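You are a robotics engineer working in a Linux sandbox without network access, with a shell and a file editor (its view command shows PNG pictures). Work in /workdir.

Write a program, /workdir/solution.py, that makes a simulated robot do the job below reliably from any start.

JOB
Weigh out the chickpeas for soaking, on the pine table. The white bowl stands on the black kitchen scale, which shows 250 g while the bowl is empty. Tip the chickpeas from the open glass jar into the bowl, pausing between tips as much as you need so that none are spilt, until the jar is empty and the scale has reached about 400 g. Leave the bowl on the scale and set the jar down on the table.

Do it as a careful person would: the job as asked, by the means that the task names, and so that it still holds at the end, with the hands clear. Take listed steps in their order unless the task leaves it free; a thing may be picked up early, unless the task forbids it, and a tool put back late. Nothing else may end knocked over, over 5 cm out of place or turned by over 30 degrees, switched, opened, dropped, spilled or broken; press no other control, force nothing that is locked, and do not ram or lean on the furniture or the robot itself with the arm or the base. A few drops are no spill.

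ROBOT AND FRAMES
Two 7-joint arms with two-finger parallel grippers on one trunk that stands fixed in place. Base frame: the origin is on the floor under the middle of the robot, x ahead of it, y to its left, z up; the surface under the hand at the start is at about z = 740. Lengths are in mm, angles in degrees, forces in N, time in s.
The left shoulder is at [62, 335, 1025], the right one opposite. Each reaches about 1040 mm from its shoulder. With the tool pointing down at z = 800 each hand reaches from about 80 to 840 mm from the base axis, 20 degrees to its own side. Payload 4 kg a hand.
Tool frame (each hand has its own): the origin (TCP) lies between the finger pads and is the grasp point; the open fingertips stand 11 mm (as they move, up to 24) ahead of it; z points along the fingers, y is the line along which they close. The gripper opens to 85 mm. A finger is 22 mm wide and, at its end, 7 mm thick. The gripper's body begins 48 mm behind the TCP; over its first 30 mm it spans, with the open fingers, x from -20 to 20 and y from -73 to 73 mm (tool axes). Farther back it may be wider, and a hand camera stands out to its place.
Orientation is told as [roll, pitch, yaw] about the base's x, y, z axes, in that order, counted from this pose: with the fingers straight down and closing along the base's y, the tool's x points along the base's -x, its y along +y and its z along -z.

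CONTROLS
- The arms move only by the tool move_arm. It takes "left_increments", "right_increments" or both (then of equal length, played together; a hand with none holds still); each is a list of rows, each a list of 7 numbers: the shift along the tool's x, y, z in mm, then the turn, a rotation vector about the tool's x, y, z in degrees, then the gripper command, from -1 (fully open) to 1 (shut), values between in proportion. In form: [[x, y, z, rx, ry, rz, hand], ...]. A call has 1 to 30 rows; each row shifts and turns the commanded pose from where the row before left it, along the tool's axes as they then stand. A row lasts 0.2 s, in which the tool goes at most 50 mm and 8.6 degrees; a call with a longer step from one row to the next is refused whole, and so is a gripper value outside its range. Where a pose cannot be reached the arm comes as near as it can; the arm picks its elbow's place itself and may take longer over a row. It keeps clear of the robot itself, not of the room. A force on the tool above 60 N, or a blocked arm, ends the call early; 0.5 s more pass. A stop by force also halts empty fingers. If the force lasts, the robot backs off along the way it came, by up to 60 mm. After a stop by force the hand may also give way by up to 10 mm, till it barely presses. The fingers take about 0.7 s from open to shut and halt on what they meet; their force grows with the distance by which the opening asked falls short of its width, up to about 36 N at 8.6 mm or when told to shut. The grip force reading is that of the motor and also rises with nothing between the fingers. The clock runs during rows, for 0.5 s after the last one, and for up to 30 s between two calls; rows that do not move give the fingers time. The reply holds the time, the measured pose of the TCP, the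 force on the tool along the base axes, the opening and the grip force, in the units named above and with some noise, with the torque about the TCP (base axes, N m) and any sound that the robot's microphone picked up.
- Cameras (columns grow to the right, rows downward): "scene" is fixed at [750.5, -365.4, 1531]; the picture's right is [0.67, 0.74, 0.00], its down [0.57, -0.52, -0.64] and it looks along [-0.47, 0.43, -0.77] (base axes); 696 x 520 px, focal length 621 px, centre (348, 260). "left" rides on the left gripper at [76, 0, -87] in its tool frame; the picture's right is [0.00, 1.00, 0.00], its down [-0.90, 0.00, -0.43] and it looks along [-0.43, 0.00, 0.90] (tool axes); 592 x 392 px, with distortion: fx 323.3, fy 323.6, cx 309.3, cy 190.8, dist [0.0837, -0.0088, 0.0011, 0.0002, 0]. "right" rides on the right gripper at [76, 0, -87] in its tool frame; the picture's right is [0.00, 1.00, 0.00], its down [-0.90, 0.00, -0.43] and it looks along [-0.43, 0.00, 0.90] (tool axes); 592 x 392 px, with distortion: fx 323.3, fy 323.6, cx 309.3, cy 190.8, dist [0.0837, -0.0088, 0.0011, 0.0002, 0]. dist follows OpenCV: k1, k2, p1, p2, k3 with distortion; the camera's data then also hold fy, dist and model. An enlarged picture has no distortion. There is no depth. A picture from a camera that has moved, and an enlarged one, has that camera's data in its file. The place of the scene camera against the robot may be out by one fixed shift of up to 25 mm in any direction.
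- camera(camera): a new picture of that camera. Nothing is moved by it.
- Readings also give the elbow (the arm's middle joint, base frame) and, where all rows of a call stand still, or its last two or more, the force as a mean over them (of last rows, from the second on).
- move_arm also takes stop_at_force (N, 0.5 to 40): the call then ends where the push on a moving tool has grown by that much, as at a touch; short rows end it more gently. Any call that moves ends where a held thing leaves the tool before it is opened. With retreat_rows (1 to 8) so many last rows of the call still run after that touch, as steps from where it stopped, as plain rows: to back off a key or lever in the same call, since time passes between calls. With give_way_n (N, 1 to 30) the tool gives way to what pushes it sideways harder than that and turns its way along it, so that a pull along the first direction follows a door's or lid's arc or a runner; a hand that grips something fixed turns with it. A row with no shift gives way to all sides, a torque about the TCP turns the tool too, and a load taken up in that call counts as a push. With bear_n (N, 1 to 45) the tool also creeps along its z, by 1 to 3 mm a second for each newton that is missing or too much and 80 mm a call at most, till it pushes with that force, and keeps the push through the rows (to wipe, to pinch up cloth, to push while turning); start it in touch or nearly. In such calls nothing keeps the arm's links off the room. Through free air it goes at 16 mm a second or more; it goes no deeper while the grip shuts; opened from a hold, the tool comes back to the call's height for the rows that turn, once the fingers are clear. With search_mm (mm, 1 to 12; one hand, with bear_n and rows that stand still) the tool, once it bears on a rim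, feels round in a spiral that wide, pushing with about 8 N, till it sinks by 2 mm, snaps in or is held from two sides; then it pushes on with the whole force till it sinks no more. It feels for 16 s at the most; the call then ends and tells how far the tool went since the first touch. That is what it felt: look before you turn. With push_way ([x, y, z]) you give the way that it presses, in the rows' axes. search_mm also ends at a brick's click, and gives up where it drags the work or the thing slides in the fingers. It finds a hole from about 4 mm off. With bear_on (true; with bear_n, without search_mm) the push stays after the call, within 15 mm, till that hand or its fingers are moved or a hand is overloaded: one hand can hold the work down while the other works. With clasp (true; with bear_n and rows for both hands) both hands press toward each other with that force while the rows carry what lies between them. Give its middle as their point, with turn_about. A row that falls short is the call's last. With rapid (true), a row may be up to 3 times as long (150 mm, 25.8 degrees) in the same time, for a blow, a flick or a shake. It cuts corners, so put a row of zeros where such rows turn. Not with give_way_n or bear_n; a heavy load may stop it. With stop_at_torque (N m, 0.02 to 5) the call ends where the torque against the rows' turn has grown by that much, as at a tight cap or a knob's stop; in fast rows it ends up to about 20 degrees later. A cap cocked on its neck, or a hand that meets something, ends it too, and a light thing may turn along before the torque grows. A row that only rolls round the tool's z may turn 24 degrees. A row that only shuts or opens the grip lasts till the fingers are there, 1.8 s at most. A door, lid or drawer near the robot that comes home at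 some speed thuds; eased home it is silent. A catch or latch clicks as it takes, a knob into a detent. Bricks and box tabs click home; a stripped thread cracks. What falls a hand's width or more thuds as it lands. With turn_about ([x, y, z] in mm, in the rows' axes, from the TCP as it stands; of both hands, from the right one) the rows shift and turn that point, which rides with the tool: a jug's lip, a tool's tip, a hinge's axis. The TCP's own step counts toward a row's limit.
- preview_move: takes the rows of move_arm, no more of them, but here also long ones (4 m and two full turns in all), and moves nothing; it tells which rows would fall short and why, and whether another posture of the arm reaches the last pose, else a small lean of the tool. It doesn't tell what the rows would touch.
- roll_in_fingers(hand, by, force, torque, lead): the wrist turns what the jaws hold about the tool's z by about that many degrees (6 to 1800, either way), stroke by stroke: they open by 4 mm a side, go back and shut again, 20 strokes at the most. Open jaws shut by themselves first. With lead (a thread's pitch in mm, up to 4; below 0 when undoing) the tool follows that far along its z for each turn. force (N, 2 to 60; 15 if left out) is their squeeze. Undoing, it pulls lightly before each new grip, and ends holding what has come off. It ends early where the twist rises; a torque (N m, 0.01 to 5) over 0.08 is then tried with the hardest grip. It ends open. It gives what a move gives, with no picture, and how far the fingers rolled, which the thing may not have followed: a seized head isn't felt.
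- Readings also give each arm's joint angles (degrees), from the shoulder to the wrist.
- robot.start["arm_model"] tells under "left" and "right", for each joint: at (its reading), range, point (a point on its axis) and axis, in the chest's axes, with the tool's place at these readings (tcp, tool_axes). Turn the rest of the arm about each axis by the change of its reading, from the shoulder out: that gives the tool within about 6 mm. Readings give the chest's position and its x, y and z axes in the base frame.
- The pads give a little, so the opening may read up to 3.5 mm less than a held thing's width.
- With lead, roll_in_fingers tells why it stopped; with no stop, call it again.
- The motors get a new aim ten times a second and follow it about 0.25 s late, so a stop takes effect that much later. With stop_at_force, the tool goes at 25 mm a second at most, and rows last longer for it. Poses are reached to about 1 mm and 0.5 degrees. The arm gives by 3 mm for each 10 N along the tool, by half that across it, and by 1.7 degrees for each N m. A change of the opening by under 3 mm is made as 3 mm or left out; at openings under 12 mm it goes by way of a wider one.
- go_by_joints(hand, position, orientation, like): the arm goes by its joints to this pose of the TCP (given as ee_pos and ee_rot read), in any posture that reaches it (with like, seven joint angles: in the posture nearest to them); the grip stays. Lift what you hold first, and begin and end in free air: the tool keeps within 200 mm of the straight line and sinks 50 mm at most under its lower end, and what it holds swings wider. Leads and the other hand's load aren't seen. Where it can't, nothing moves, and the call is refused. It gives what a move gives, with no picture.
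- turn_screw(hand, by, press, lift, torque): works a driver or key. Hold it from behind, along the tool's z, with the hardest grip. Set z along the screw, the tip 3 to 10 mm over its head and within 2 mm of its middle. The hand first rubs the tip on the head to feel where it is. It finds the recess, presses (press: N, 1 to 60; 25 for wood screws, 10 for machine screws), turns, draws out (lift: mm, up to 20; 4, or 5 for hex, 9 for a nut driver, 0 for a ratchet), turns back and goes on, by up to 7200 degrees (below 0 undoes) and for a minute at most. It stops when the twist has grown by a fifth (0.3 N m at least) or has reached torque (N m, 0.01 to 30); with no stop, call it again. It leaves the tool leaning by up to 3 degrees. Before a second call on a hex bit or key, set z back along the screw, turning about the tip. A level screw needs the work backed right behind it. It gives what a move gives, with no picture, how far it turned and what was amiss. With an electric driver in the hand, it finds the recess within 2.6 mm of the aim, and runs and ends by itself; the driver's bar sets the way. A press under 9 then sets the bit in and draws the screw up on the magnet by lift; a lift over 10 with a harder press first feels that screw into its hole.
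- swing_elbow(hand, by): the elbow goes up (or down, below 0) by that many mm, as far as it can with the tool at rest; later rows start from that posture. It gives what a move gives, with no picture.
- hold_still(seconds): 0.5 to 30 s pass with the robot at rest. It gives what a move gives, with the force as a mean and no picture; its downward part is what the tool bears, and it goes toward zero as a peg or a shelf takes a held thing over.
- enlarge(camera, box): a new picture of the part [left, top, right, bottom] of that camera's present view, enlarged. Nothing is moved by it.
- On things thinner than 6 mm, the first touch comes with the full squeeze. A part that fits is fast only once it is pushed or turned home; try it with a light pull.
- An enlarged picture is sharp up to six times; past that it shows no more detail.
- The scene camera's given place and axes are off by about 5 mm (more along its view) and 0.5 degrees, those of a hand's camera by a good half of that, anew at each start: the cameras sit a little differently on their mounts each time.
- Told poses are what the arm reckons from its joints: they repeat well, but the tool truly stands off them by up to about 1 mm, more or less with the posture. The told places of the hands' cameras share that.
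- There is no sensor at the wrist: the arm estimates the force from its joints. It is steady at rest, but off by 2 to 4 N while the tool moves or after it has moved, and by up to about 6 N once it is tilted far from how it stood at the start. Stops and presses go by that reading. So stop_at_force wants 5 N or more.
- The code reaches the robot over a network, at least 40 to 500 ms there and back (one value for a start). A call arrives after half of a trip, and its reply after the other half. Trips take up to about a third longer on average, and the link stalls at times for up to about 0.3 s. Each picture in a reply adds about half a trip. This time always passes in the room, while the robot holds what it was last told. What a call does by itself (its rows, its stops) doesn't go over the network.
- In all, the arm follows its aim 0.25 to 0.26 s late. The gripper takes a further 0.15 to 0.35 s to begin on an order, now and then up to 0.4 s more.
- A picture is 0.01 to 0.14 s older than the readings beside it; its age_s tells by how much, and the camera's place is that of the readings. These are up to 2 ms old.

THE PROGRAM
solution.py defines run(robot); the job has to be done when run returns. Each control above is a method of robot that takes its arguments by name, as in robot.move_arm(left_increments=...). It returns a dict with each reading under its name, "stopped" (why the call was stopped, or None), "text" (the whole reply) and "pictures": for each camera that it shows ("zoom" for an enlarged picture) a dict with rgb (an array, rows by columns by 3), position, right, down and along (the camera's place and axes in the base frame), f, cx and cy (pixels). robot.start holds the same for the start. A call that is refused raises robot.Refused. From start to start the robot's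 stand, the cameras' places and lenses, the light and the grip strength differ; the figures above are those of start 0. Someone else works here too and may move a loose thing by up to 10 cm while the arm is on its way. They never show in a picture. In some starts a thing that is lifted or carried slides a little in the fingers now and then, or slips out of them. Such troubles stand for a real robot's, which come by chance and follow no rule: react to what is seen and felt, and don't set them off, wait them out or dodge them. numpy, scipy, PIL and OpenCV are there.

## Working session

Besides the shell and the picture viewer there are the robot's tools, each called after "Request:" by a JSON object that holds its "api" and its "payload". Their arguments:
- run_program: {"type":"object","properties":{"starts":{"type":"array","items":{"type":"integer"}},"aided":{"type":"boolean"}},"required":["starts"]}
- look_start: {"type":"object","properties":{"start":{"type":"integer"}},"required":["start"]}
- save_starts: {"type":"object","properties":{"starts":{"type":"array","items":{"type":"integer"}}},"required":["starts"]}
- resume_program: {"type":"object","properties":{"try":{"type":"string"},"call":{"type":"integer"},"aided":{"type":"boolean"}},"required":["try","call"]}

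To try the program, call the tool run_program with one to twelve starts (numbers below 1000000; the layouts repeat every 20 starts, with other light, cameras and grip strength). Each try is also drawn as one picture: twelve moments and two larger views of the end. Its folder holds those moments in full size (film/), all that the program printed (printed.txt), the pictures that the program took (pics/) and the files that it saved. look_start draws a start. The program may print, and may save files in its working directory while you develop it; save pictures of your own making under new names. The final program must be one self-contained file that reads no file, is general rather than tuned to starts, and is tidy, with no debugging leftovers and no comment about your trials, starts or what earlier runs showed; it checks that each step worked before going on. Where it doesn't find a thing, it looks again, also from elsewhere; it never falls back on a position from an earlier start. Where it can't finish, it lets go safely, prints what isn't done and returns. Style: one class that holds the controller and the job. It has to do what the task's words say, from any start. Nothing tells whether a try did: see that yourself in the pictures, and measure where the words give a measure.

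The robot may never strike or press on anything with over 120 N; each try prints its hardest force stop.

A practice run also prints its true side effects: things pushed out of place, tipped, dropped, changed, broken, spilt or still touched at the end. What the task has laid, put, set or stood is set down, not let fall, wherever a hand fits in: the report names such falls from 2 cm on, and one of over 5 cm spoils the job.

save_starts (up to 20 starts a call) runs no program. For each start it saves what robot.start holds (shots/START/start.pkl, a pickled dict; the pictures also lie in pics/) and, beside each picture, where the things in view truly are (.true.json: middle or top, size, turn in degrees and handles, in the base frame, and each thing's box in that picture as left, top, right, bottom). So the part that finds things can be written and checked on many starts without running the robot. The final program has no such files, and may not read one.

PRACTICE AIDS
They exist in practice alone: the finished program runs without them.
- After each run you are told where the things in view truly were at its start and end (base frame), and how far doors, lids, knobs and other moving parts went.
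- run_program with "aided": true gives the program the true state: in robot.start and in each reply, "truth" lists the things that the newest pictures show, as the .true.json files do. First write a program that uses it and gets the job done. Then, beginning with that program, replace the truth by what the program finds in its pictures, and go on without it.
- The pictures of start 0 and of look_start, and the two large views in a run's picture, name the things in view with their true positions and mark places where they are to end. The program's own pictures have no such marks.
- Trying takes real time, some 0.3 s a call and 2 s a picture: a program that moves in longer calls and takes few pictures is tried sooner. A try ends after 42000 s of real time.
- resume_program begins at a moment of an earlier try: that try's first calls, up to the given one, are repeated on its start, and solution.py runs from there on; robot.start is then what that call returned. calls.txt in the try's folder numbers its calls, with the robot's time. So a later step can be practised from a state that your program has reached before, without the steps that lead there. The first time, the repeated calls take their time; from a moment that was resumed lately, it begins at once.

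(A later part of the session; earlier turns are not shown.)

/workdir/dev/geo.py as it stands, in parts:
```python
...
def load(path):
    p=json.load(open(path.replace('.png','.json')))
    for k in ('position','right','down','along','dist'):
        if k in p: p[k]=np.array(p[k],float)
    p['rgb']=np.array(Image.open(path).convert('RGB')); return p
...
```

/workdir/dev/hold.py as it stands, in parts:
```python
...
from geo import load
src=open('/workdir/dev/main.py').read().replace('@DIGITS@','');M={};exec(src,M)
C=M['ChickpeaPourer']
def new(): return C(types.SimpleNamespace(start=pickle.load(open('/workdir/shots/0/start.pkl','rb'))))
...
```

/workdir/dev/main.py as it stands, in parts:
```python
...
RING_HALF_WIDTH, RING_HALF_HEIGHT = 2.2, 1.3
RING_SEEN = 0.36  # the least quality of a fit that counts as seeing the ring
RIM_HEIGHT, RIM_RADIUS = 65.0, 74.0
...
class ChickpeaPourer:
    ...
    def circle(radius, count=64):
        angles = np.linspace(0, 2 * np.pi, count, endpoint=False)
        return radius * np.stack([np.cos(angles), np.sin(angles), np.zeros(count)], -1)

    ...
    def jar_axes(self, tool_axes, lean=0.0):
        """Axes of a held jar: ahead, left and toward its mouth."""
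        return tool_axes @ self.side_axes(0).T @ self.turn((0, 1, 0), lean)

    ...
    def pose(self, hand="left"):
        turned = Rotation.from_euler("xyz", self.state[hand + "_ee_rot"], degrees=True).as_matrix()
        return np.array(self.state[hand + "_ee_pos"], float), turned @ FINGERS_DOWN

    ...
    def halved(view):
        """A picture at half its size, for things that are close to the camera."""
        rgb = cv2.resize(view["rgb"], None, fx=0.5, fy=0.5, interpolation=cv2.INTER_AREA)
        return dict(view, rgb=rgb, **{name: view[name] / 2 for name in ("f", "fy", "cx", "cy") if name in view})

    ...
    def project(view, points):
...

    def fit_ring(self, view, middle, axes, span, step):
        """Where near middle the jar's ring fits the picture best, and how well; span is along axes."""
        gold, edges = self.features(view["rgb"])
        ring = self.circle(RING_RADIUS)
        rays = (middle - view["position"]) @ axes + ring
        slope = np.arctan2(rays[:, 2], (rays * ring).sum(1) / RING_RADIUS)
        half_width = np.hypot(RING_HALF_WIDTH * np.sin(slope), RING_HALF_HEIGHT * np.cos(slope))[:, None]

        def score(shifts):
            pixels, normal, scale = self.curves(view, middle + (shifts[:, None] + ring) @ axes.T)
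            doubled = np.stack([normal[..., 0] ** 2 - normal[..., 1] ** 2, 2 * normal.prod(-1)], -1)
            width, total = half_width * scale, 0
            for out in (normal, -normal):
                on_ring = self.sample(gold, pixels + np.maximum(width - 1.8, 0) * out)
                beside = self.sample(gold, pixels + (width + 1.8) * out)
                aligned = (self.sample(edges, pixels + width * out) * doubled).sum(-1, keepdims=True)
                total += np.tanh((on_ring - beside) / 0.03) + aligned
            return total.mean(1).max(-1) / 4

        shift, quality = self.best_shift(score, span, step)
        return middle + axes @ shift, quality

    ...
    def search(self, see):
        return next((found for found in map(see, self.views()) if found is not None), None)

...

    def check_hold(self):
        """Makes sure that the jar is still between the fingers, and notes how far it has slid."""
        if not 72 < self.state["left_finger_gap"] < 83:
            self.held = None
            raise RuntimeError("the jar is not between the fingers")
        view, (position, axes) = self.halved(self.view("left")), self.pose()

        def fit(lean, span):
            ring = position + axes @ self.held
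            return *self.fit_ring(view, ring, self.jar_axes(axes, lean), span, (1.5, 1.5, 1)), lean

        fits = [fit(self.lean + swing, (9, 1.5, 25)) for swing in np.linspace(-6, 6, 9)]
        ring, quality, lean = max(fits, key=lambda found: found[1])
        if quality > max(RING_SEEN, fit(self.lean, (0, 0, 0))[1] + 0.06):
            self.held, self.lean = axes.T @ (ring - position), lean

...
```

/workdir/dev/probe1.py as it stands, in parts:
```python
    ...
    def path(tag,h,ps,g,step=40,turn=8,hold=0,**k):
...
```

Request:
{"api": "run_program", "payload": {"starts": [0,9,2,19,4,1], "aided": true}}

```text
start 0: the program ran to its end; ended at 473 s after 250 calls; force stops 0; side effects: none; picture: runs/016_start0/film.png
truly, at the start (base frame, mm): chickpea jar middle [530.0, -160.0, 804.0], turned -90.0 degrees; bowl middle [548.0, 50.0, 781.0], turned -90.0 degrees; kitchen scale tare button middle [444.0, -5.0, 759.0], slid to -0.0 (shut 0.0, open 2.0); kitchen scale middle [530.0, 50.0, 749.0], turned -90.0 degrees
truly, at the end (base frame, mm): chickpea jar middle [586.0, -229.0, 804.0], turned -105.0 degrees; bowl middle [548.0, 50.0, 781.0], turned -90.0 degrees; kitchen scale tare button middle [444.0, -5.0, 759.0], slid to -0.0 (shut 0.0, open 2.0); kitchen scale middle [530.0, 50.0, 749.0], turned -90.0 degrees; lid middle [800.0, -220.0, 747.0], turned -90.0 degrees
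truly, parts that move: kitchen scale tare button slides from 0 (shut) to 2 (open) mm: -0 at the start, -0 to -0 on the way, -0 at the end
At first the scale shows 250 g.
relocated by (70, -70)
Broken off: the jar has slid too far in the fingers.
The scale shows 398 g; the jar looks empty.
The scale shows 400 g; the jar looks not empty.
The scale shows 400 g; the jar looks empty.
Done: the chickpeas are weighed out and the empty jar stands on the table.

start 9: the program crashed; ended at 43 s after 30 calls; force stops 0; side effects: none; picture: runs/016_start9/film.png
truly, at the start (base frame, mm): chickpea jar middle [530.0, -160.0, 804.0], turned -90.0 degrees; bowl middle [548.0, 50.0, 781.0], turned -90.0 degrees; kitchen scale middle [530.0, 50.0, 749.0], turned -90.0 degrees; kitchen scale tare button middle [444.0, -5.0, 759.0], slid to -0.0 (shut 0.0, open 2.0)
truly, at the end (base frame, mm): chickpea jar middle [527.0, -260.0, 804.0], turned -90.0 degrees; bowl middle [548.0, 50.0, 781.0], turned -90.0 degrees; kitchen scale tare button middle [444.0, -5.0, 759.0], slid to -0.0 (shut 0.0, open 2.0); kitchen scale middle [530.0, 50.0, 749.0], turned -90.0 degrees; lid middle [800.0, -220.0, 747.0], turned -90.0 degrees; pine chair middle [583.0, -227.0, 471.0], turned 179.0 degrees
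truly, parts that move: kitchen scale tare button slides from 0 (shut) to 2 (open) mm: -0 at the start, -0 to -0 on the way, -0 at the end
At first the scale shows 250 g.
relocated by (0, -100)
Traceback (most recent call last):
  File "solution.py", line 702, in run
    c.let_go(); c.draw_back(30); c.rise()
                ~~~~~~~~~~~^^^^
  File "solution.py", line 223, in draw_back
    self.move([(position - distance * way / norm(way), axes)], step=12)
    ~~~~~~~~~^^^^^^^^^^^^^^^^^^^^^^^^^^^^^^^^^^^^^^^^^^^^^^^^^^^^^^^^^^
  File "solution.py", line 201, in move
    raise RuntimeError(f"the {hand} arm fell short of its aim")
RuntimeError: the left arm fell short of its aim

start 2: the program ran to its end; ended at 196 s after 111 calls; force stops 0; side effects: none; picture: runs/016_start2/film.png
truly, at the start (base frame, mm): chickpea jar middle [530.0, -110.0, 804.0], turned -90.0 degrees; bowl middle [548.0, 100.0, 781.0], turned -90.0 degrees; kitchen scale tare button middle [444.0, 45.0, 759.0], slid to -0.0 (shut 0.0, open 2.0); kitchen scale middle [530.0, 100.0, 749.0], turned -90.0 degrees
truly, at the end (base frame, mm): chickpea jar middle [531.0, -38.0, 804.0], turned -91.0 degrees; bowl middle [548.0, 100.0, 781.0], turned -90.0 degrees; kitchen scale tare button middle [444.0, 45.0, 759.0], slid to -0.0 (shut 0.0, open 2.0); kitchen scale middle [530.0, 100.0, 749.0], turned -90.0 degrees
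truly, parts that move: kitchen scale tare button slides from 0 (shut) to 2 (open) mm: -0 at the start, -0 to -0 on the way, -0 at the end
At first the scale shows 250 g.
relocated by (0, 72)
The scale shows 400 g; the jar looks empty.
Done: the chickpeas are weighed out and the empty jar stands on the table.

start 19: the program ran to its end; ended at 202 s after 106 calls; force stops 0; side effects: none; picture: runs/016_start19/film.png
truly, at the start (base frame, mm): chickpea jar middle [530.0, -110.0, 804.0], turned -90.0 degrees; bowl middle [548.0, 100.0, 781.0], turned -90.0 degrees; kitchen scale tare button middle [444.0, 45.0, 759.0], slid to -0.0 (shut 0.0, open 2.0); kitchen scale middle [530.0, 100.0, 749.0], turned -90.0 degrees
truly, at the end (base frame, mm): chickpea jar middle [428.0, -112.0, 804.0], turned -90.0 degrees; bowl middle [548.0, 100.0, 781.0], turned -90.0 degrees; kitchen scale tare button middle [444.0, 45.0, 759.0], slid to -0.0 (shut 0.0, open 2.0); kitchen scale middle [530.0, 100.0, 749.0], turned -90.0 degrees
truly, parts that move: kitchen scale tare button slides from 0 (shut) to 2 (open) mm: -0 at the start, -0 to -0 on the way, -0 at the end
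At first the scale shows 250 g.
relocated by (-100, 0)
The scale shows 400 g; the jar looks empty.
Done: the chickpeas are weighed out and the empty jar stands on the table.

start 4: the program ran to its end; ended at 215 s after 106 calls; force stops 0; side effects: none; picture: runs/016_start4/film.png
truly, at the start (base frame, mm): chickpea jar middle [530.0, -60.0, 804.0], turned -90.0 degrees; bowl middle [548.0, 150.0, 781.0], turned -90.0 degrees; kitchen scale tare button middle [444.0, 95.0, 759.0], slid to -0.0 (shut 0.0, open 2.0); kitchen scale middle [530.0, 150.0, 749.0], turned -90.0 degrees
truly, at the end (base frame, mm): chickpea jar middle [451.0, 11.0, 804.0], turned -105.0 degrees; bowl middle [548.0, 150.0, 781.0], turned -90.0 degrees; kitchen scale tare button middle [444.0, 95.0, 759.0], slid to -0.0 (shut 0.0, open 2.0); kitchen scale middle [530.0, 150.0, 749.0], turned -90.0 degrees
truly, parts that move: kitchen scale tare button slides from 0 (shut) to 2 (open) mm: -0 at the start, -0 to -0 on the way, -0 at the end
At first the scale shows 250 g.
relocated by (-70, 70)
The scale shows 400 g; the jar looks empty.
Done: the chickpeas are weighed out and the empty jar stands on the table.

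start 1: the program ran to its end; ended at 192 s after 111 calls; force stops 0; side effects: none; picture: runs/016_start1/film.png
truly, at the start (base frame, mm): chickpea jar middle [530.0, -60.0, 804.0], turned -90.0 degrees; bowl middle [548.0, 150.0, 781.0], turned -90.0 degrees; kitchen scale tare button middle [444.0, 95.0, 759.0], slid to -0.0 (shut 0.0, open 2.0); kitchen scale middle [530.0, 150.0, 749.0], turned -90.0 degrees
truly, at the end (base frame, mm): chickpea jar middle [629.0, -60.0, 804.0], turned -89.0 degrees; bowl middle [548.0, 150.0, 781.0], turned -90.0 degrees; kitchen scale tare button middle [444.0, 95.0, 759.0], slid to -0.0 (shut 0.0, open 2.0); kitchen scale middle [530.0, 150.0, 749.0], turned -90.0 degrees; lid middle [800.0, -120.0, 747.0], turned -90.0 degrees
truly, parts that move: kitchen scale tare button slides from 0 (shut) to 2 (open) mm: -0 at the start, -0 to -0 on the way, -0 at the end
At first the scale shows 250 g.
relocated by (100, 0)
The scale shows 400 g; the jar looks empty.
Done: the chickpeas are weighed out and the empty jar stands on the table.
```

```bash
cd /workdir; tail -8 runs/016_start9/dbg.txt | cut -c1-520; echo; grep -E "check_hold|jar_looks|see_grams|choose_grip|approach" runs/016_start0/dbg.txt | sed 's/array//g; s/cpu [0-9.]*//g; s/np.float64//g' | cut -c1-70 | awk '{printf "%s | ", $0} END{print ""}' | sed 's/check_hold//g' | cut -c1-5000; for s in 2 19 4 1; do grep -E "choose_grip|approach|plan_pour" runs/016_start$s/dbg.txt | cut -d' ' -f2,3 | tr '\n' '|'; echo; done
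```

```text
26 fit_ring (array([ 528.5, -261.5,  862.7]), 0.38, (9, 1.5, 25)) cpu 0.1
26 fit_ring (array([ 532.7, -262.1,  862.4]), 0.38, (9, 1.5, 25)) cpu 0.1
26 fit_ring (array([ 525.5, -260.2,  862. ]), 0.55, (0, 0, 0)) cpu 0.0
26 check_hold (array([56.4,  0.1, -7.5]), np.float64(0.0), 0) cpu 0.7
27   move_arm 36.3 stopped in row 8 (left hand): the force on the tool changed by as much as was asked; the commanded pose now lies on the row's line, as far along as the tool got [525.9, -260.4, 795.7] [73, 82, -5, 60, -79, -77, 39] F [-2.3, 1.3, -1.1] gap 79.2 jar [527.0, -260.0, 804.0] 0 ["stopped in row 8 (left hand): the force on the tool changed by as much as was asked; the commanded pose now lies on the row's line, as far along as the tool got"]
28   move_arm 38.5 None [524.8, -260.2, 795.8] [73, 82, -5, 60, -79, -77, 39] F [-0.4, -0.4, 0.0] gap 85.2 jar [527.0, -260.0, 804.0] 0 []
29   move_arm 42.6 None [435.8, -260.1, 796.2] [62, 91, -50, 64, -45, -109, 47] F [-2.4, 0.1, 0.3] gap 85.2 jar [527.0, -260.0, 804.0] 0 []
30   move_arm 43.4 None [435.8, -260.1, 796.2] [62, 91, -50, 64, -45, -109, 47] F [-2.4, 0.5, 0.2] gap 85.2 jar [527.0, -260.0, 804.0] 0 []

7 see_grams 250  | 10 choose_grip 0  | 19 approach 0  | 21  (([54.9, -0.2, -3.4]), 0.0, 0)  | 23  (([54.9, -0.2, -3.4]), 0.0, 0)  | 24  (([54.9, -0.2, -3.4]), 0.0, 0)  | 26  (([43.2, -0. , -8. ]), (0.0), 0)  | 33 choose_grip 0  | 35 approach None  | 39 choose_grip 0  | 48 approach 0  | 50  (([54.5, -0.3, -3.3]), 0.0, 0)  | 52  (([54.5, -0.3, -3.3]), 0.0, 0)  | 57  (([54.5, -0.3, -3.3]), 0.0, 0)  | 60  (([54.5, -0.3, -3.3]), 0.0, 40)  | 63  (([53.8,  0.1, -4.5]), (0.0), 75)  | 66  (([53.8,  0.1, -4.5]), (0.0), 100)  | 68  (([56.9, -0.5, -6. ]), (1.5), 104)  | 70  (([61.8, -0.3, -3.7]), (4.5), 108)  | 72  (([61.8, -0.3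, -3.7]), (4.5), 112)  | 74  (([68.9, -0.7, -0.7]), (7.5), 116)  | 76  (([68.9, -0.7, -0.7]), (7.5), 120)  | 78  (([72.2, -0.8,  9.3]), (12.0), 124)  | 80  (([72.2, -0.8,  9.3]), (12.0), 128)  | 82  (([83.3, -1.6, 20.5]), (6.0), 132)  | 83  (([83.8, -0.5, 24.4]), (4.5), 132)  | 85  (([83.8, -0.5, 24.4]), (4.5), 100)  | 87  (([77.4, -2.5, 36.1]), (7.5), 50)  | 89  (([80.8,  0.1, 42.4]), (6.0), 0)  | 91  (([72.4, -0.1, 52.9]), (10.5), 0)  | 95 jar_looks_empty True  | 97 see_grams 398  | 101 choose_grip 0  | 110 approach 0  | 112  (([55.1,  0.1, -3.4]), 0.0, 0)  | 114  (([55.1,  0.1, -3.4]), 0.0, 0)  | 119  (([50.3,  0.1, -4.7]), (-1.5), 0)  | 122  (([47.1, -0.3, -6. ]), (-3.0), 40)  | 125  (([46.2, -0.4, -5. ]), (-6.0), 75)  | 128  (([46.1,  0.3, -5. ]), (-6.0), 100)  | 130  (([46.1,  0.3, -5. ]), (-6.0), 104)  | 132  (([46.1,  0.3, -5. ]), (-6.0), 108)  | 134  (([48.3, -0.4, -4.4]), (-7.5), 112)  | 136  (([48.3, -0.4, -4.4]), (-7.5), 116)  | 138  (([48.3, -0.4, -4.4]), (-7.5), 120)  | 140  (([48.3, -0.4, -4.4]), (-7.5), 124)  | 142  (([48.3, -0.4, -4.4]), (-7.5), 128)  | 144  (([51.8, -0.1, -5.4]), (-7.5), 132)  | 146  (([51.8, -0.1, -5.4]), (-7.5), 136)  | 148  (([51.8, -0.1, -5.4]), (-7.5), 140)  | 150  (([51.8, -0.1, -5.4]), (-7.5), 144)  | 152  (([58.8, -0.3, -5.3]), (-9.0), 148)  | 154  (([58.8, -0.3, -5.3]), (-9.0), 152)  | 156  (([65.1, -0.1, -6.9]), (-9.0), 156)  | 158  (([69. , -0.3, -6.8]), (-7.5), 100)  | 160  (([69. , -0.3, -6.8]), (-7.5), 50)  | 162  (([70.9, -0.8, -1.1]), (-6.0), 0)  | 164  (([66.2, -0.1,  0.1]), (-4.5), 0)  | 168 jar_looks_empty False  | 170 see_grams 400  | 174 choose_grip 0  | 183 approach 0  | 185  (([56. , -0.5, -3.6]), 0.0, 0)  | 187  (([54.5,  0. , -5.8]), (-1.5), 0)  | 192  (([54.5,  0. , -5.8]), (-1.5), 0)  | 195  (([54.1, -0.4, -6.5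]), (-1.5), 40)  | 198  (([54.1, -0.4, -6.5]), (-1.5), 75)  | 201  (([54.1, -0.4, -6.5]), (-1.5), 100)  | 203  (([54.1, -0.4, -6.5]), (-1.5), 104)  | 205  (([54.1, -0.4, -6.5]), (-1.5), 108)  | 207  (([54.5,  0.2, -6.4]), (-1.5), 112)  | 209  (([54.5,  0.2, -6.4]), (-1.5), 116)  | 211  (([54.5,  0.2, -6.4]), (-1.5), 120)  | 213  (([54.1, -0.2, -6.3]), (-3.0), 124)  | 215  (([54.1, -0.2, -6.3]), (-3.0), 128)  | 217  (([54.1, -0.2, -6.3]), (-3.0), 132)  | 219  (([54.1, -0.2, -6.3]), (-3.0), 136)  | 221  (([54.1, -0.2, -6.3]), (-3.0), 140)  | 223  (([57.6, -0.4, -4.6]), (-1.5), 145)  | 225  (([57.6, -0.4, -4.6]), (-1.5), 148)  | 227  (([62.6,  0.8,  1.9]), (3.0), 152)  | 229  (([68. ,  2.3,  8.1]), (6.0), 156)  | 231  (([72.6,  2.8, 19.9]), (10.5), 160)  | 233  (([72.6,  2.8, 19.9]), (10.5), 164)  | 235  (([73.6,  0.2, 11.3]), (10.5), 100)  | 237  (([73.6,  0.2, 11.3]), (10.5), 50)  | 239  (([67.1,  4.3, 22.2]), (13.5), 0)  | 241  (([65.3,  1.5, 33.7]), (13.5), 0)  | 245 jar_looks_empty True  | 247 see_grams 400  | 
choose_grip 0|approach 0|choose_grip 0|approach None|choose_grip 24|approach 24|plan_pour 116|
choose_grip 0|approach 0|choose_grip 0|approach 0|plan_pour 116|
choose_grip 0|approach 0|choose_grip 0|approach 0|plan_pour 124|
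choose_grip 0|approach 0|choose_grip 0|approach None|choose_grip 0|approach 0|plan_pour 124|
```

View /workdir/runs/016_start9/film.png

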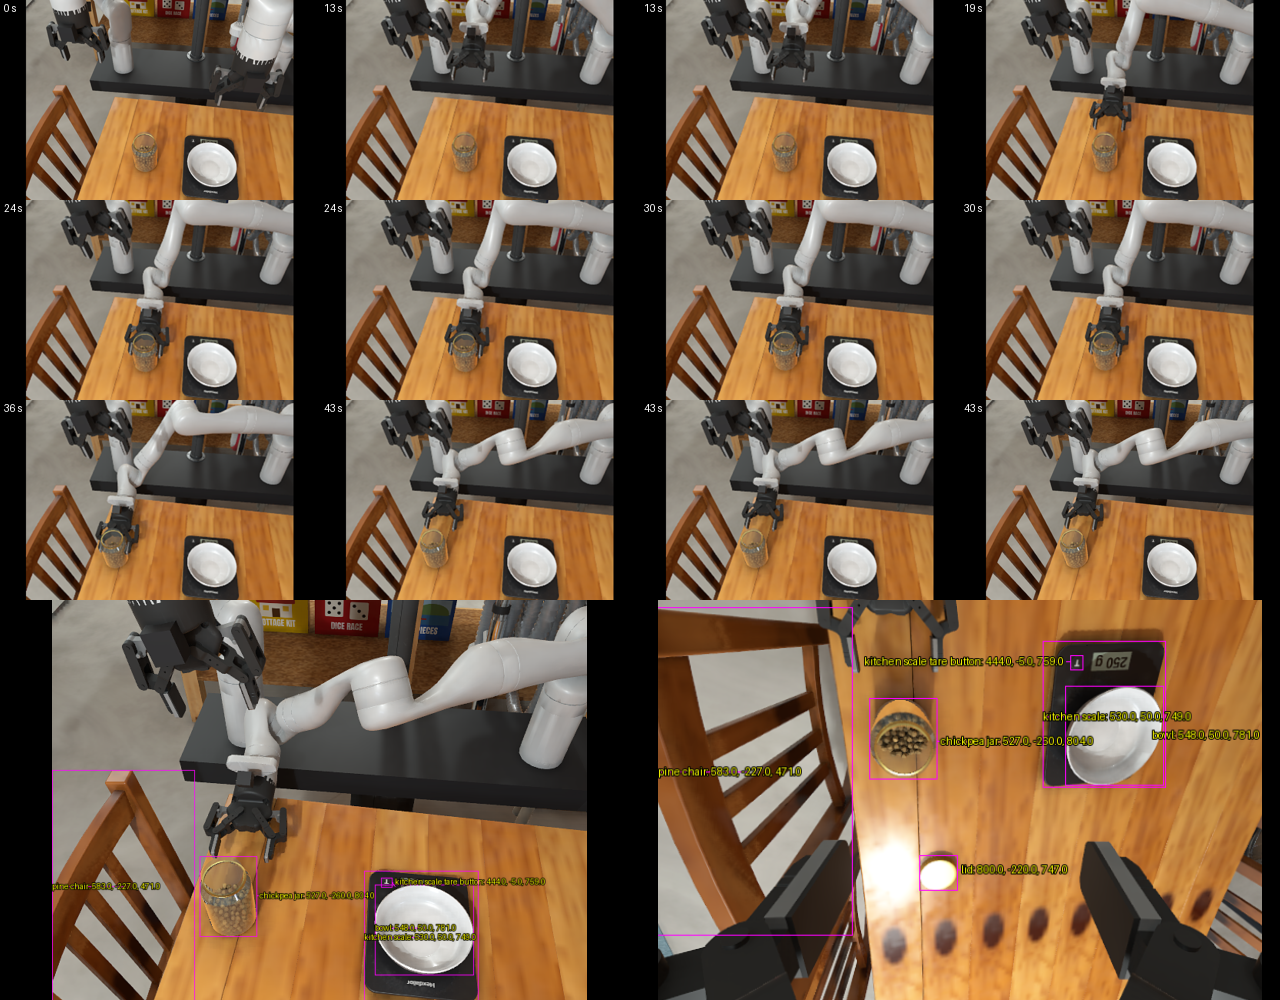

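```bash
cd /workdir && cat > dev/hold2.py <<'E'
import sys,glob,re,types,pickle,numpy as np,cv2
sys.path.insert(0,'/workdir/dev')
from geo import load
from hold import new,M
def holds(d):
    """all check_hold frames of a run; pictures are matched by counting the left-camera calls"""
    c=new(); L=open(d+'/dbg.txt').read().split('\n')
    st=c.robot.start['pictures']['left']; p0,R0=c.pose('left')
    Rt=R0.T@np.array([st[k] for k in('right','down','along')]).T
    pics=sorted(glob.glob(d+'/pics/*_left.png'))[1:]; V=[load(p) for p in pics]
    err=np.zeros(3);gap=0;out=[];pos=None;k=0;grip=0
    for l in L:
        if ' calibrate ' in l: err=np.array([float(x) for x in re.search(r"'left': array\(\[(.*?)\]",l)[1].split(',')])
        m=re.search(r'(?:None|got) (\[[-\d., ]*\]) \[.*gap ([\d.]+)',l)
        if m:
            pos=np.array(eval(m[1])); g=float(m[2]); grip+=(g<84 and gap>84); gap=g
        if ' check_hold ' in l:
            n=[float(x) for x in re.findall(r'-?\d+\.?\d*',l.split('check_hold')[1].split('cpu')[0].replace('float64',''))]
            while k<len(V):
                v=V[k]; A=np.array([v['right'],v['down'],v['along']]).T@Rt.T
                if np.linalg.norm(v['position']-A@[76,0,-87]-pos)<5: break
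                k+=1
            else: break
            if not out or out[-1]['grip']!=grip:
                # the approach's last picture is taken at the same pose, before the fingers shut
                k+=1; v=V[k]; A=np.array([v['right'],v['down'],v['along']]).T@Rt.T
            k+=1
            out.append(dict(view=dict(v,position=v['position']+A@err),pos=pos,A=A,held=np.array(n[:3]),lean=n[3] if len(n)==5 else n[4],tilt=n[-1],gap=gap,grip=grip,n=int(l.split()[0])))
    return c,out
def draw(c,f,held=None,lean=None,txt=''):
    held=f['held'] if held is None else held; lean=f['lean'] if lean is None else lean
    im=np.ascontiguousarray(f['view']['rgb'][...,::-1])
    P=f['pos']+f['A']@held+c.circle(31.35,24)@c.jar_axes(f['A'],lean).T
    for u in c.project(f['view'],P): cv2.circle(im,tuple(np.round(u).astype(int).tolist()),2,(0,0,255),-1)
    cv2.putText(im,'#%d %d g%.1f %s'%(f['n'],f['tilt'],f['gap'],txt),(110,380),0,0.6,(255,0,0),2)
    return im[:,90:530]
def sheet(ims,path='/tmp/m.png',n=4):
    while len(ims)%n: ims.append(ims[0]*0)
    cv2.imwrite(path,np.vstack([np.hstack(ims[i:i+n]) for i in range(0,len(ims),n)]))
E
cat > dev/t27.py <<'E'
import sys; sys.path.insert(0,'dev')
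from hold2 import *
c,F=holds('runs/016_start0'); print(len(F))
sheet([draw(c,f) for f in F if f['n'] in (70,74,78,82,85,91,156,164,227,231,235,241)])
E
python3 dev/t27.py; grep -E "^(7[3-9]|8[0-9]|9[0-4]) +move" runs/016_start0/dbg.txt | cut -c1-190
```

```text
73
73   move_arm 117.0 None [591.6, -29.9, 878.1] [50, 58, -11, 108, -61, -76, -100] F [-3.3, -1.6, -0.1] gap 76.5 jar [589.0, -12.0, 869.0] 118 []
75   move_arm 122.6 None [587.5, -29.6, 886.1] [49, 57, -12, 109, -59, -78, -106] F [-3.1, -2.2, 0.5] gap 76.5 jar [586.0, -12.0, 875.0] 123 []
77   move_arm 128.2 None [585.4, -24.1, 889.5] [49, 57, -12, 111, -58, -80, -111] F [-2.2, -2.4, 0.9] gap 76.5 jar [583.0, -4.0, 875.0] 127 []
79   move_arm 133.9 None [574.3, -20.6, 897.6] [50, 57, -12, 114, -57, -83, -117] F [-3.4, -2.9, 1.0] gap 76.5 jar [573.0, -2.0, 881.0] 131 []
81   move_arm 139.2 None [572.7, -15.2, 899.8] [49, 57, -13, 115, -56, -85, -121] F [-2.7, -1.0, 1.3] gap 76.5 jar [572.0, 7.0, 878.0] 135 []
84   move_arm 144.1 None [547.7, -59.3, 876.8] [55, 57, -14, 103, -74, -76, -79] F [-2.2, -0.7, 1.5] gap 76.5 jar [544.0, -29.0, 869.0] 104 []
86   move_arm 149.1 None [537.1, -109.7, 815.0] [62, 68, -13, 82, -88, -79, -17] F [-2.4, -0.7, 1.8] gap 76.5 jar [539.0, -84.0, 833.0] 55 []
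88   move_arm 154.2 None [501.4, -111.8, 794.1] [70, 78, -8, 75, -89, -90, 27] F [-1.9, -0.9, 2.3] gap 76.5 jar [507.0, -110.0, 825.0] 12 []
90   move_arm 158.5 None [588.2, -229.5, 791.0] [67, 82, -4, 62, -74, -73, 36] F [-1.2, 0.1, 1.5] gap 76.5 jar [593.0, -229.0, 816.0] 12 []
92   move_arm 161.2 stopped in row 6 (left hand): the force on the tool changed by as much as was asked; the commanded pose now lies on the row's line, as far along as the tool got [588.4, -
93   move_arm 163.5 None [588.2, -229.7, 783.6] [67, 83, -4, 61, -74, -73, 36] F [-1.7, -0.2, 3.5] gap 85.2 jar [581.0, -230.0, 804.0] 0 []
94   move_arm 166.1 None [498.3, -229.8, 784.8] [74, 80, -6, 69, -78, -80, 32] F [-0.7, -1.6, 0.9] gap 85.2 jar [580.0, -230.0, 804.0] 0 []
```

View /tmp/m.png

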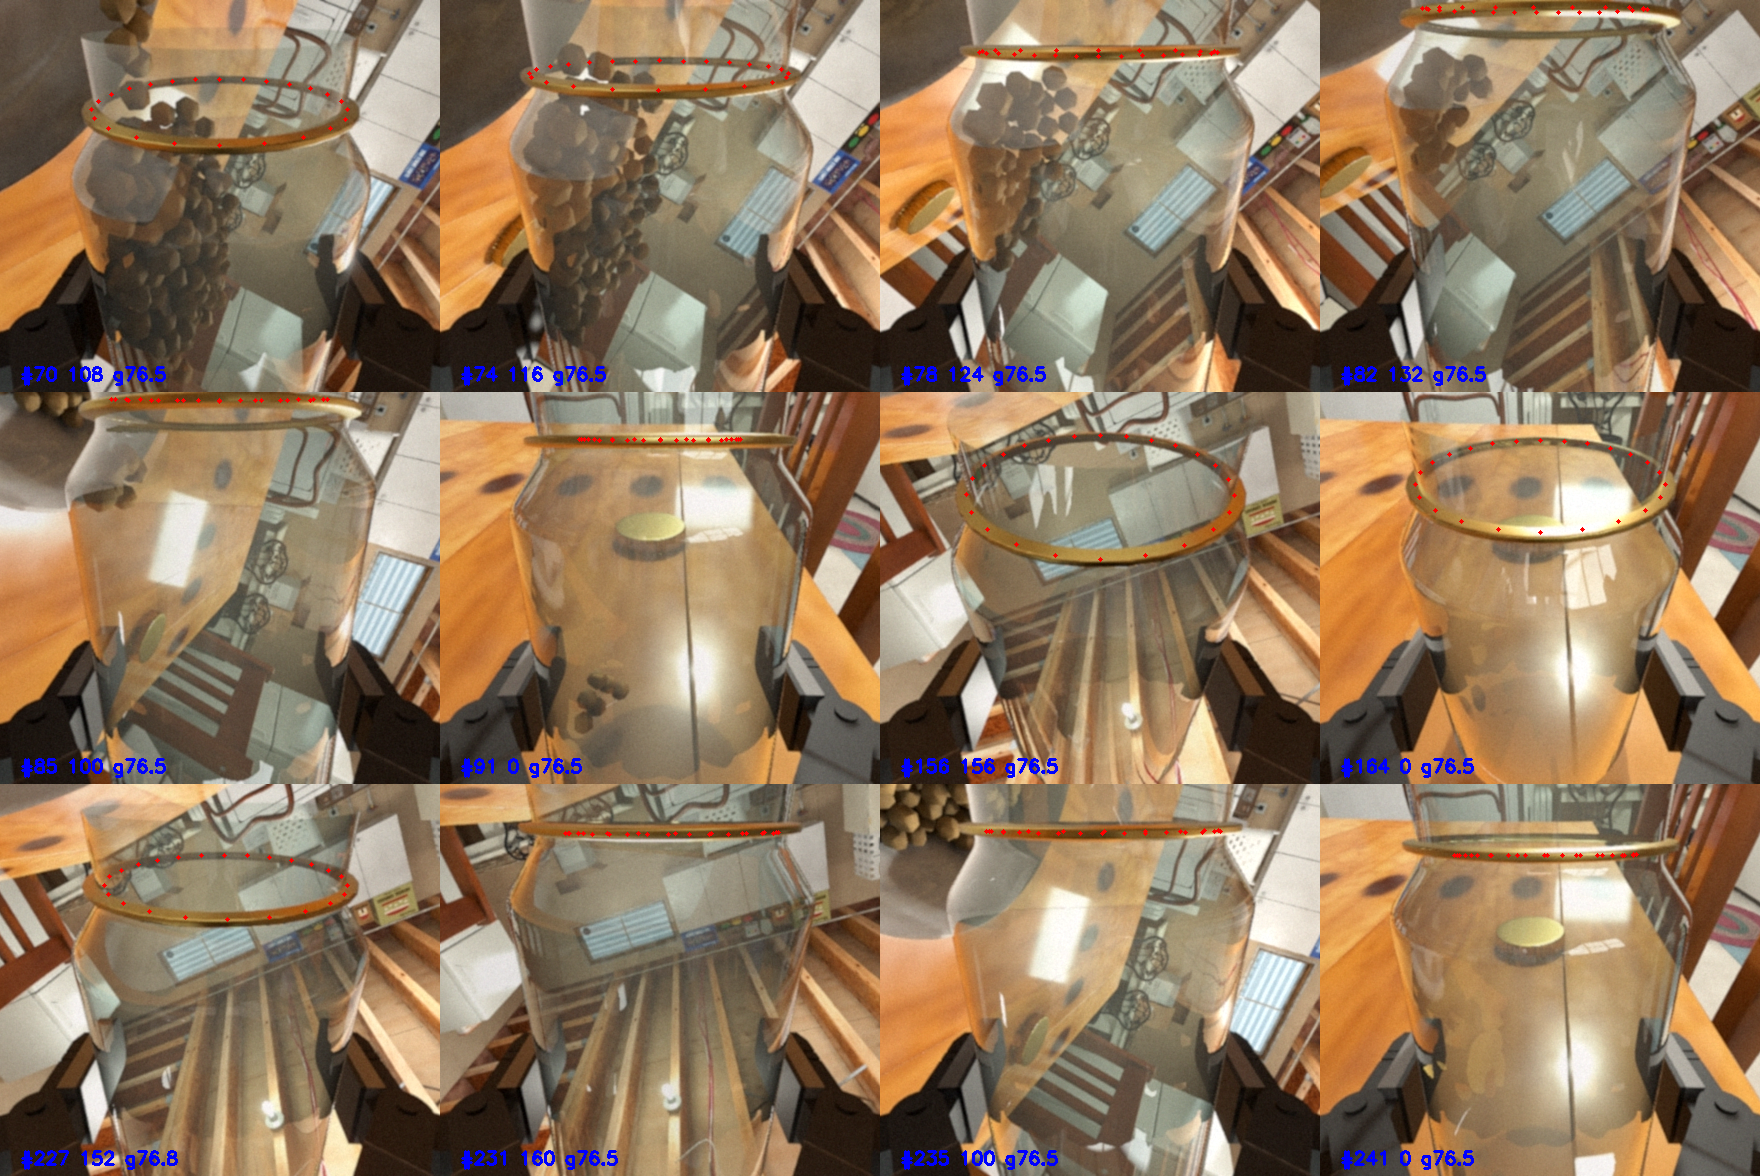

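```bash
cd /workdir && cat > dev/t28.py <<'E'
import sys,time; sys.path.insert(0,'dev')
from hold2 import *
from multiprocessing import Pool
np.set_printoptions(precision=1,suppress=True,linewidth=200)
def truth(d):
    T={};last=None
    for l in open(d+'/dbg.txt'):
        m=re.search(r'jar (\[[-\d., ]*\]) (\d+)',l)
        if m: last=np.array(eval(m[1])),int(m[2])
        if ' check_hold ' in l: T[int(l.split()[0])]=last
    return T
PULL=float(sys.argv[1]); SPAN=float(sys.argv[2])
def track(d):
    c,F=holds(d); T=truth(d); out=[]; g=None
    for f in F:
        if f['grip']!=g: g=f['grip']; held=f['held'].copy(); lean=0.
        v=c.halved(f['view']); pos,A=f['pos'],f['A']
        J=c.jar_axes(A,lean); ahead,left,up=J.T@A@held
        def fit(l,ahead,span):
            J=c.jar_axes(A,l); r,q=c.fit_ring(v,pos+J@[ahead,left,up],J,span,(1.5,1.5,1))
            return r,q-PULL*(J.T@(r-pos))[0],l
        r,q,l=max([fit(lean+s,0,(SPAN,1.5,25)) for s in np.linspace(-6,6,9)],key=lambda x:x[1])
        if q>max(0.36,fit(lean,ahead,(0,0,0))[1]+0.06): held,lean=A.T@(r-pos),l
        J=c.jar_axes(A,lean); mid=pos+A@held-48.3*J[:,2]
        e=J.T@(mid-T[f['n']][0]) if T[f['n']] else np.zeros(3)
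        out.append((f['n'],f['tilt'],*(J.T@A@held)[[0,2]],lean,e[0],e[2],np.degrees(np.arccos(J[2,2]))-(T[f['n']][1] if T[f['n']] else 0)))
    return np.array(out)
if __name__=='__main__':
    ds=['runs/016_start0','runs/016_start4']
    with Pool(2) as p: R=p.map(track,ds)
    for d,o in zip(ds,R):
        print(d,'rms',np.sqrt((o[:,5:]**2).mean(0)),'max',np.abs(o[:,5:]).max(0))
        if len(sys.argv)>3: print(o[np.r_[True,np.abs(np.diff(o[:,2:5],axis=0)).max(1)>.01]|(np.abs(o[:,5:]).max(1)>5)])
E
OMP_NUM_THREADS=1 python3 dev/t28.py 0.004 6 v
```

```text
runs/016_start0 rms [3.4 1.  nan] max [8.7 5.3 nan]
[[ 21.    0.    4.3  54.8   0.   -0.4  -1.    nan]
 [ 26.    0.   -2.1  44.    0.   -0.3  -0.3   0.3]
 [ 50.    0.    4.3  54.4   0.    0.1  -0.3   nan]
 [ 63.   75.    3.   53.8   0.   -0.4  -0.4  -0.3]
 [ 68.  104.    0.6  57.2   1.5   0.5  -0.3  -0.5]
 [ 70.  108.    0.2  61.9   4.5  -0.2   0.3   0.5]
 [ 74.  116.   -0.4  68.8   7.5  -0.8   0.3  -0.2]
 [ 78.  124.    3.8  72.6  12.    4.8  -0.6   0.2]
 [ 82.  132.    3.   79.5  12.    2.8   0.1  -0.3]
 [ 87.   50.    8.6  78.5  10.5   8.3  -1.3  -0.9]
 [ 89.    0.    8.6  78.5  10.5   8.5  -1.3  -1.4]
 [ 91.    0.    8.6  74.4  10.5   8.5   0.6  -1.4]
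 [112.    0.    4.3  55.    0.   -0.4  -0.4   nan]
 [119.    0.    3.4  50.6  -1.5  -0.5   0.5  -0.9]
 [122.   40.    2.8  47.6  -3.   -1.2   0.7  -0. ]
 [125.   75.    6.2  46.   -6.   -0.1   0.6   0.2]
 [128.  100.    4.3  46.4  -4.5  -2.1   0.6   0.6]
 [134.  112.    6.6  48.6  -6.   -1.2   1.1  -0.1]
 [144.  132.    8.6  51.4  -7.5  -0.1  -0.2   0.2]
 [152.  148.    8.6  59.2  -7.5  -2.2   0.8  -0.2]
 [156.  156.    8.6  65.7  -7.5  -2.4   0.9   0.3]
 [158.  100.    7.1  69.6  -6.   -5.5   0.9   0.3]
 [160.   50.    7.1  69.6  -6.   -8.5  -0.    0.4]
 [162.    0.    7.1  69.6  -6.   -8.2  -0.1   0. ]
 [164.    0.    7.1  69.6  -6.   -7.5   5.3   0.7]
 [185.    0.    4.2  56.    0.    0.   -0.3   nan]
 [187.    0.    3.4  54.6  -1.5  -0.7   0.1  -0.7]
 [195.   40.    2.4  54.3  -1.5  -1.4  -0.1  -0.1]
 [207.  112.    2.6  54.9  -1.5  -1.    0.2   0.4]
 [213.  124.    1.9  54.7  -1.5  -1.9   1.    0.3]
 [215.  128.    1.9  54.7  -1.5  -1.4   0.1   0.7]
 [217.  132.    1.9  54.7  -1.5  -1.8   0.7   0.4]
 [223.  145.    4.9  57.6  -1.5   1.8   0.4   0.1]
 [227.  152.    7.3  62.1   3.    4.   -0.9  -0.2]
 [229.  156.    0.4  68.9   7.5  -1.6   0.2  -0.5]
 [231.  160.    8.6  73.5  10.5   7.4  -1.8  -0.7]
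 [233.  164.    8.6  73.5  10.5   7.7  -1.7  -0.1]
 [235.  100.   -0.4  74.1  10.5  -1.6  -1.4   0.8]
 [239.    0.    8.6  68.9  13.5   8.1  -2.8   5.7]
 [241.    0.    8.6  68.9  13.5   8.7  -2.4   5.6]]
runs/016_start4 rms [1.4 0.6 nan] max [4.2 1.3 nan]
[[ 21.    0.    5.   56.3   0.   -0.8   0.    nan]
 [ 45.    0.    5.6  54.8   0.    1.2  -0.6   0.7]
 [ 47.    0.    5.6  54.8   0.    0.9  -0.4   nan]
 [ 52.    0.   -3.   42.5  -1.5   4.2  -1.2   1.3]
 [ 55.   40.   -7.7  43.1   0.   -1.6   0.4  -0.1]
 [ 61.  100.   -8.1  42.5   0.   -1.3   0.7   0. ]
 [ 69.  116.   -8.1  42.5   0.   -1.9   0.5  -0. ]
 [ 71.  120.   -7.5  42.8   0.   -0.8   0.3  -0. ]]/workdir/dev/t28.py:26: RuntimeWarning: invalid value encountered in arccos
  out.append((f['n'],f['tilt'],*(J.T@A@held)[[0,2]],lean,e[0],e[2],np.degrees(np.arccos(J[2,2]))-(T[f['n']][1] if T[f['n']] else 0)))
/workdir/dev/t28.py:26: RuntimeWarning: invalid value encountered in arccos
  out.append((f['n'],f['tilt'],*(J.T@A@held)[[0,2]],lean,e[0],e[2],np.degrees(np.arccos(J[2,2]))-(T[f['n']][1] if T[f['n']] else 0)))
```

```bash
cd /workdir && cp dev/main.py dev/main_v2.py && python3 - <<'E'
s=open('dev/main.py').read()
def rep(a,b):
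    global s
    assert s.count(a)==1,(s.count(a),a)
    s=s.replace(a,b)
rep('''            return total.mean(1).max(-1) / 4
''','''            # The sharp ends of a flat ellipse count for more, since they alone tell its size.
            weight = norm(normal - np.roll(normal, 1, -2), axis=-1, keepdims=True) + BEND * np.pi / len(ring)
            return ((total * weight).sum(1) / weight.sum(1)).max(-1) / 4
''')
rep('RING_SEEN = 0.36','import os; BEND=float(os.environ.get("BEND",2))\nRING_SEEN = 0.36')
open('dev/main.py','w').write(s)
E
sed -i 's/fit(lean+s,0,(SPAN/fit(lean+s,4,(SPAN/; s/np.arccos(J\[2,2\])/np.arccos(min(1,J[2,2]))/; s/max(0.36,/max(0.28,/' dev/t28.py
sed -i "s/out.append((f\['n'\],f\['tilt'\],/out.append((f['n'],100*q,/" dev/t28.py
for b in 1000 4 2; do for p in 0 0.004; do echo BEND $b PULL $p; BEND=$b OMP_NUM_THREADS=1 python3 dev/t28.py $p 12; done; done
```

```text
BEND 1000 PULL 0
runs/016_start0 rms [6.2 1.  1.3] max [18.7  3.1  5.9]
runs/016_start4 rms [1.4 0.6 0.4] max [4.  1.3 1.3]
BEND 1000 PULL 0.004
runs/016_start0 rms [5.2 0.8 1.1] max [18.7  3.1  5.7]
runs/016_start4 rms [1.4 0.6 0.4] max [4.  1.3 1.3]
BEND 4 PULL 0
runs/016_start0 rms [6.2 0.9 1.3] max [17.   3.   5.7]
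runs/016_start4 rms [1.4 0.6 0.4] max [4.  1.3 1.3]
BEND 4 PULL 0.004
runs/016_start0 rms [4.8 0.9 1.3] max [16.8  3.6  5.7]
runs/016_start4 rms [1.5 0.7 0.4] max [4.  1.4 1.3]
BEND 2 PULL 0
runs/016_start0 rms [6.9 0.9 1.5] max [18.8  2.9  7.3]
runs/016_start4 rms [1.4 0.6 0.4] max [4.  1.3 1.3]
BEND 2 PULL 0.004
runs/016_start0 rms [4.5 0.8 1.5] max [16.2  2.5  7.3]
runs/016_start4 rms [1.5 0.7 0.4] max [4.  1.4 1.3]
```

```bash
cd /workdir && cp dev/main_v2.py dev/main.py && python3 - <<'E'
s=open('dev/main.py').read()
def rep(a,b):
    global s
    assert s.count(a)==1,(s.count(a),a)
    s=s.replace(a,b)
rep('def fit_ring(self, view, middle, axes, span, step):','def fit_ring(self, view, middle, axes, span, step, doubt=0.0):')
rep('''            return total.mean(1).max(-1) / 4
''','''            return total.mean(1).max(-1) / 4 - doubt * np.abs(shifts[:, 0])
''')
open('dev/main.py','w').write(s)
s=open('dev/t28.py').read()
rep('''span,(1.5,1.5,1))
            return r,q-PULL*(J.T@(r-pos))[0],l''','''span,(1.5,1.5,1),PULL)
            return r,q,l''')
rep('fit(lean+s,4,(SPAN','fit(lean+s,ahead,(SPAN')
rep('max(0.28,','max(0.33,'); rep('[1]+0.06)','[1]+0.04)')
open('dev/t28.py','w').write(s)
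E
for p in 0.005 0.01 0.015 0.025; do echo PULL $p; OMP_NUM_THREADS=1 python3 dev/t28.py $p 9; done
```

```text
PULL 0.005
runs/016_start0 rms [4.7 0.8 1.1] max [20.7  3.1  5.7]
runs/016_start4 rms [1.3 0.5 0.4] max [4.1 1.2 1.3]
PULL 0.01
runs/016_start0 rms [1.4 0.8 1.3] max [5.1 2.8 8.6]
runs/016_start4 rms [3.1 1.7 1.2] max [13.1  6.7  5.9]
PULL 0.015
runs/016_start0 rms [1.3 0.8 1.5] max [4.5 2.8 8.6]
runs/016_start4 rms [9.4 5.8 2.3] max [13.1  8.8  5.9]
PULL 0.025
runs/016_start0 rms [2.  0.9 1.5] max [4.7 2.8 8.6]
runs/016_start4 rms [11.2  7.1  3. ] max [13.3  9.2  7. ]
```

```bash
cd /workdir && sed -i 's/doubt \* np.abs(shifts\[:, 0\])/doubt * np.maximum(shifts[:, 0], 0)/' dev/main.py && for p in 0.01 0.015 0.02; do echo PULL $p; OMP_NUM_THREADS=1 python3 dev/t28.py $p 12; done;  OMP_NUM_THREADS=1 python3 dev/t28.py 0.015 12 v
```

```text
PULL 0.01
runs/016_start0 rms [1.4 0.8 1.2] max [4.5 2.6 7.1]
runs/016_start4 rms [1.5 0.7 0.4] max [4.1 1.4 1.3]
PULL 0.015
runs/016_start0 rms [1.4 0.8 1.4] max [4.5 2.8 8.6]
runs/016_start4 rms [1.5 0.7 0.4] max [4.1 1.4 1.3]
PULL 0.02
runs/016_start0 rms [1.5 0.9 1.4] max [4.7 2.8 8.6]
runs/016_start4 rms [1.5 0.7 0.4] max [4.1 1.4 1.3]
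runs/016_start0 rms [1.4 0.8 1.4] max [4.5 2.8 8.6]
[[ 21.   58.4   4.3  54.8   0.   -0.4  -1.    0. ]
 [ 26.   66.   -1.9  43.8   0.   -0.1  -0.5   0.3]
 [ 50.   58.7   4.3  54.4   0.    0.1  -0.3   0. ]
 [ 63.   45.    3.   53.8   0.   -0.4  -0.4  -0.3]
 [ 68.   42.9   0.6  57.2   1.5   0.5  -0.3  -0.5]
 [ 70.   45.9   0.2  61.9   4.5  -0.2   0.3   0.5]
 [ 74.   37.9  -0.4  68.8   7.5  -0.8   0.3  -0.2]
 [ 78.   64.8  -0.7  72.4  12.    0.3  -0.7   0.2]
 [ 82.   48.1  -1.3  79.5  12.   -1.5   0.1  -0.3]
 [ 83.   42.5  -1.3  78.7  12.   -1.5  -0.7  -0.3]
 [ 87.   35.5  -1.3  79.7  13.5   0.1   0.    0.6]
 [ 89.   40.   -0.9  77.9  10.5  -1.   -1.9  -1.4]
 [ 91.   57.5  -0.9  74.2   9.   -1.7   0.4  -2.9]
 [112.   58.9   4.3  55.    0.   -0.4  -0.4   0. ]
 [119.   58.3   3.4  50.6  -1.5  -0.5   0.5  -0.9]
 [122.   56.4   2.8  47.6  -3.   -1.2   0.7  -0. ]
 [125.   40.6   4.1  46.9  -4.5  -2.3   1.3   0.7]
 [128.   53.4   4.1  46.7  -4.5  -2.3   0.8   0.6]
 [130.   55.6   4.1  47.   -4.5  -2.1   0.5   0.5]
 [134.   57.1   6.4  48.7  -6.   -1.4   1.3  -0.1]
 [144.   55.2   6.6  52.1  -6.   -2.1   0.2   0.8]
 [152.   49.6   9.2  58.8  -7.5  -1.6   0.4  -0.2]
 [154.   55.6   9.2  59.   -7.5  -1.3   0.6   0.1]
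 [156.   55.3   9.8  65.1  -7.5  -1.2   0.3   0.3]
 [158.   49.3  11.6  68.3  -7.5  -1.5   0.   -0.3]
 [162.   41.4  12.4  70.1  -4.5  -2.4  -0.   -1.5]
 [164.   45.2  11.6  65.5  -3.   -2.2   0.4  -2.3]
 [185.   53.8   4.2  56.    0.    0.   -0.3   0. ]
 [187.   60.1   3.5  54.6  -1.5  -0.6   0.1  -0.7]
 [195.   50.5   2.5  54.2  -1.5  -1.3  -0.2  -0.1]
 [207.   57.9   2.5  54.9  -1.5  -1.1   0.2   0.4]
 [213.   60.6   1.8  54.9  -1.5  -1.9   1.2   0.3]
 [215.   60.7   1.8  54.8  -1.5  -1.5   0.2   0.7]
 [217.   56.    1.8  54.9  -1.5  -1.9   0.8   0.4]
 [223.   53.1   1.6  58.4   0.   -1.2   1.1   0.6]
 [227.   43.3   1.2  63.4   4.5  -1.7   0.2   0.2]
 [229.   44.4   0.5  68.9   7.5  -1.5   0.2  -0.5]
 [231.   60.2   0.9  73.7  10.5  -0.3  -1.7  -0.7]
 [235.   58.4  -0.2  74.1  10.5  -1.5  -1.4   0.8]
 [239.   54.   -0.3  68.9  13.5  -0.8  -2.8   5.7]
 [241.   53.7  -3.6  69.2  16.5  -2.3  -2.    8.6]]
runs/016_start4 rms [1.5 0.7 0.4] max [4.1 1.4 1.3]
[[21.  58.7  5.  56.3  0.  -0.8  0.   0. ]
 [45.  59.3  5.6 54.8  0.   1.2 -0.6  0.7]
 [47.  58.9  5.6 54.8  0.   0.9 -0.4  0. ]
 [52.  56.9 -3.1 42.5 -1.5  4.1 -1.2  1.3]
 [55.  55.6 -7.6 43.   0.  -1.5  0.3 -0.1]
 [61.  57.7 -8.1 42.5  0.  -1.4  0.7  0. ]
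 [63.  62.8 -7.9 42.9  0.  -0.8  0.6 -0.2]
 [69.  64.9 -7.9 42.9  0.  -1.8  0.9 -0. ]
 [71.  59.2 -7.9 42.9  0.  -1.2  0.4 -0. ]
 [93.  55.4 -7.9 43.1  0.  -1.6  0.5  0. ]
 [95.  55.5 -7.2 43.2  0.  -0.8  0.2  0. ]
 [97.  56.7 -7.7 42.3  0.  -1.6  0.5 -0.4]]
```

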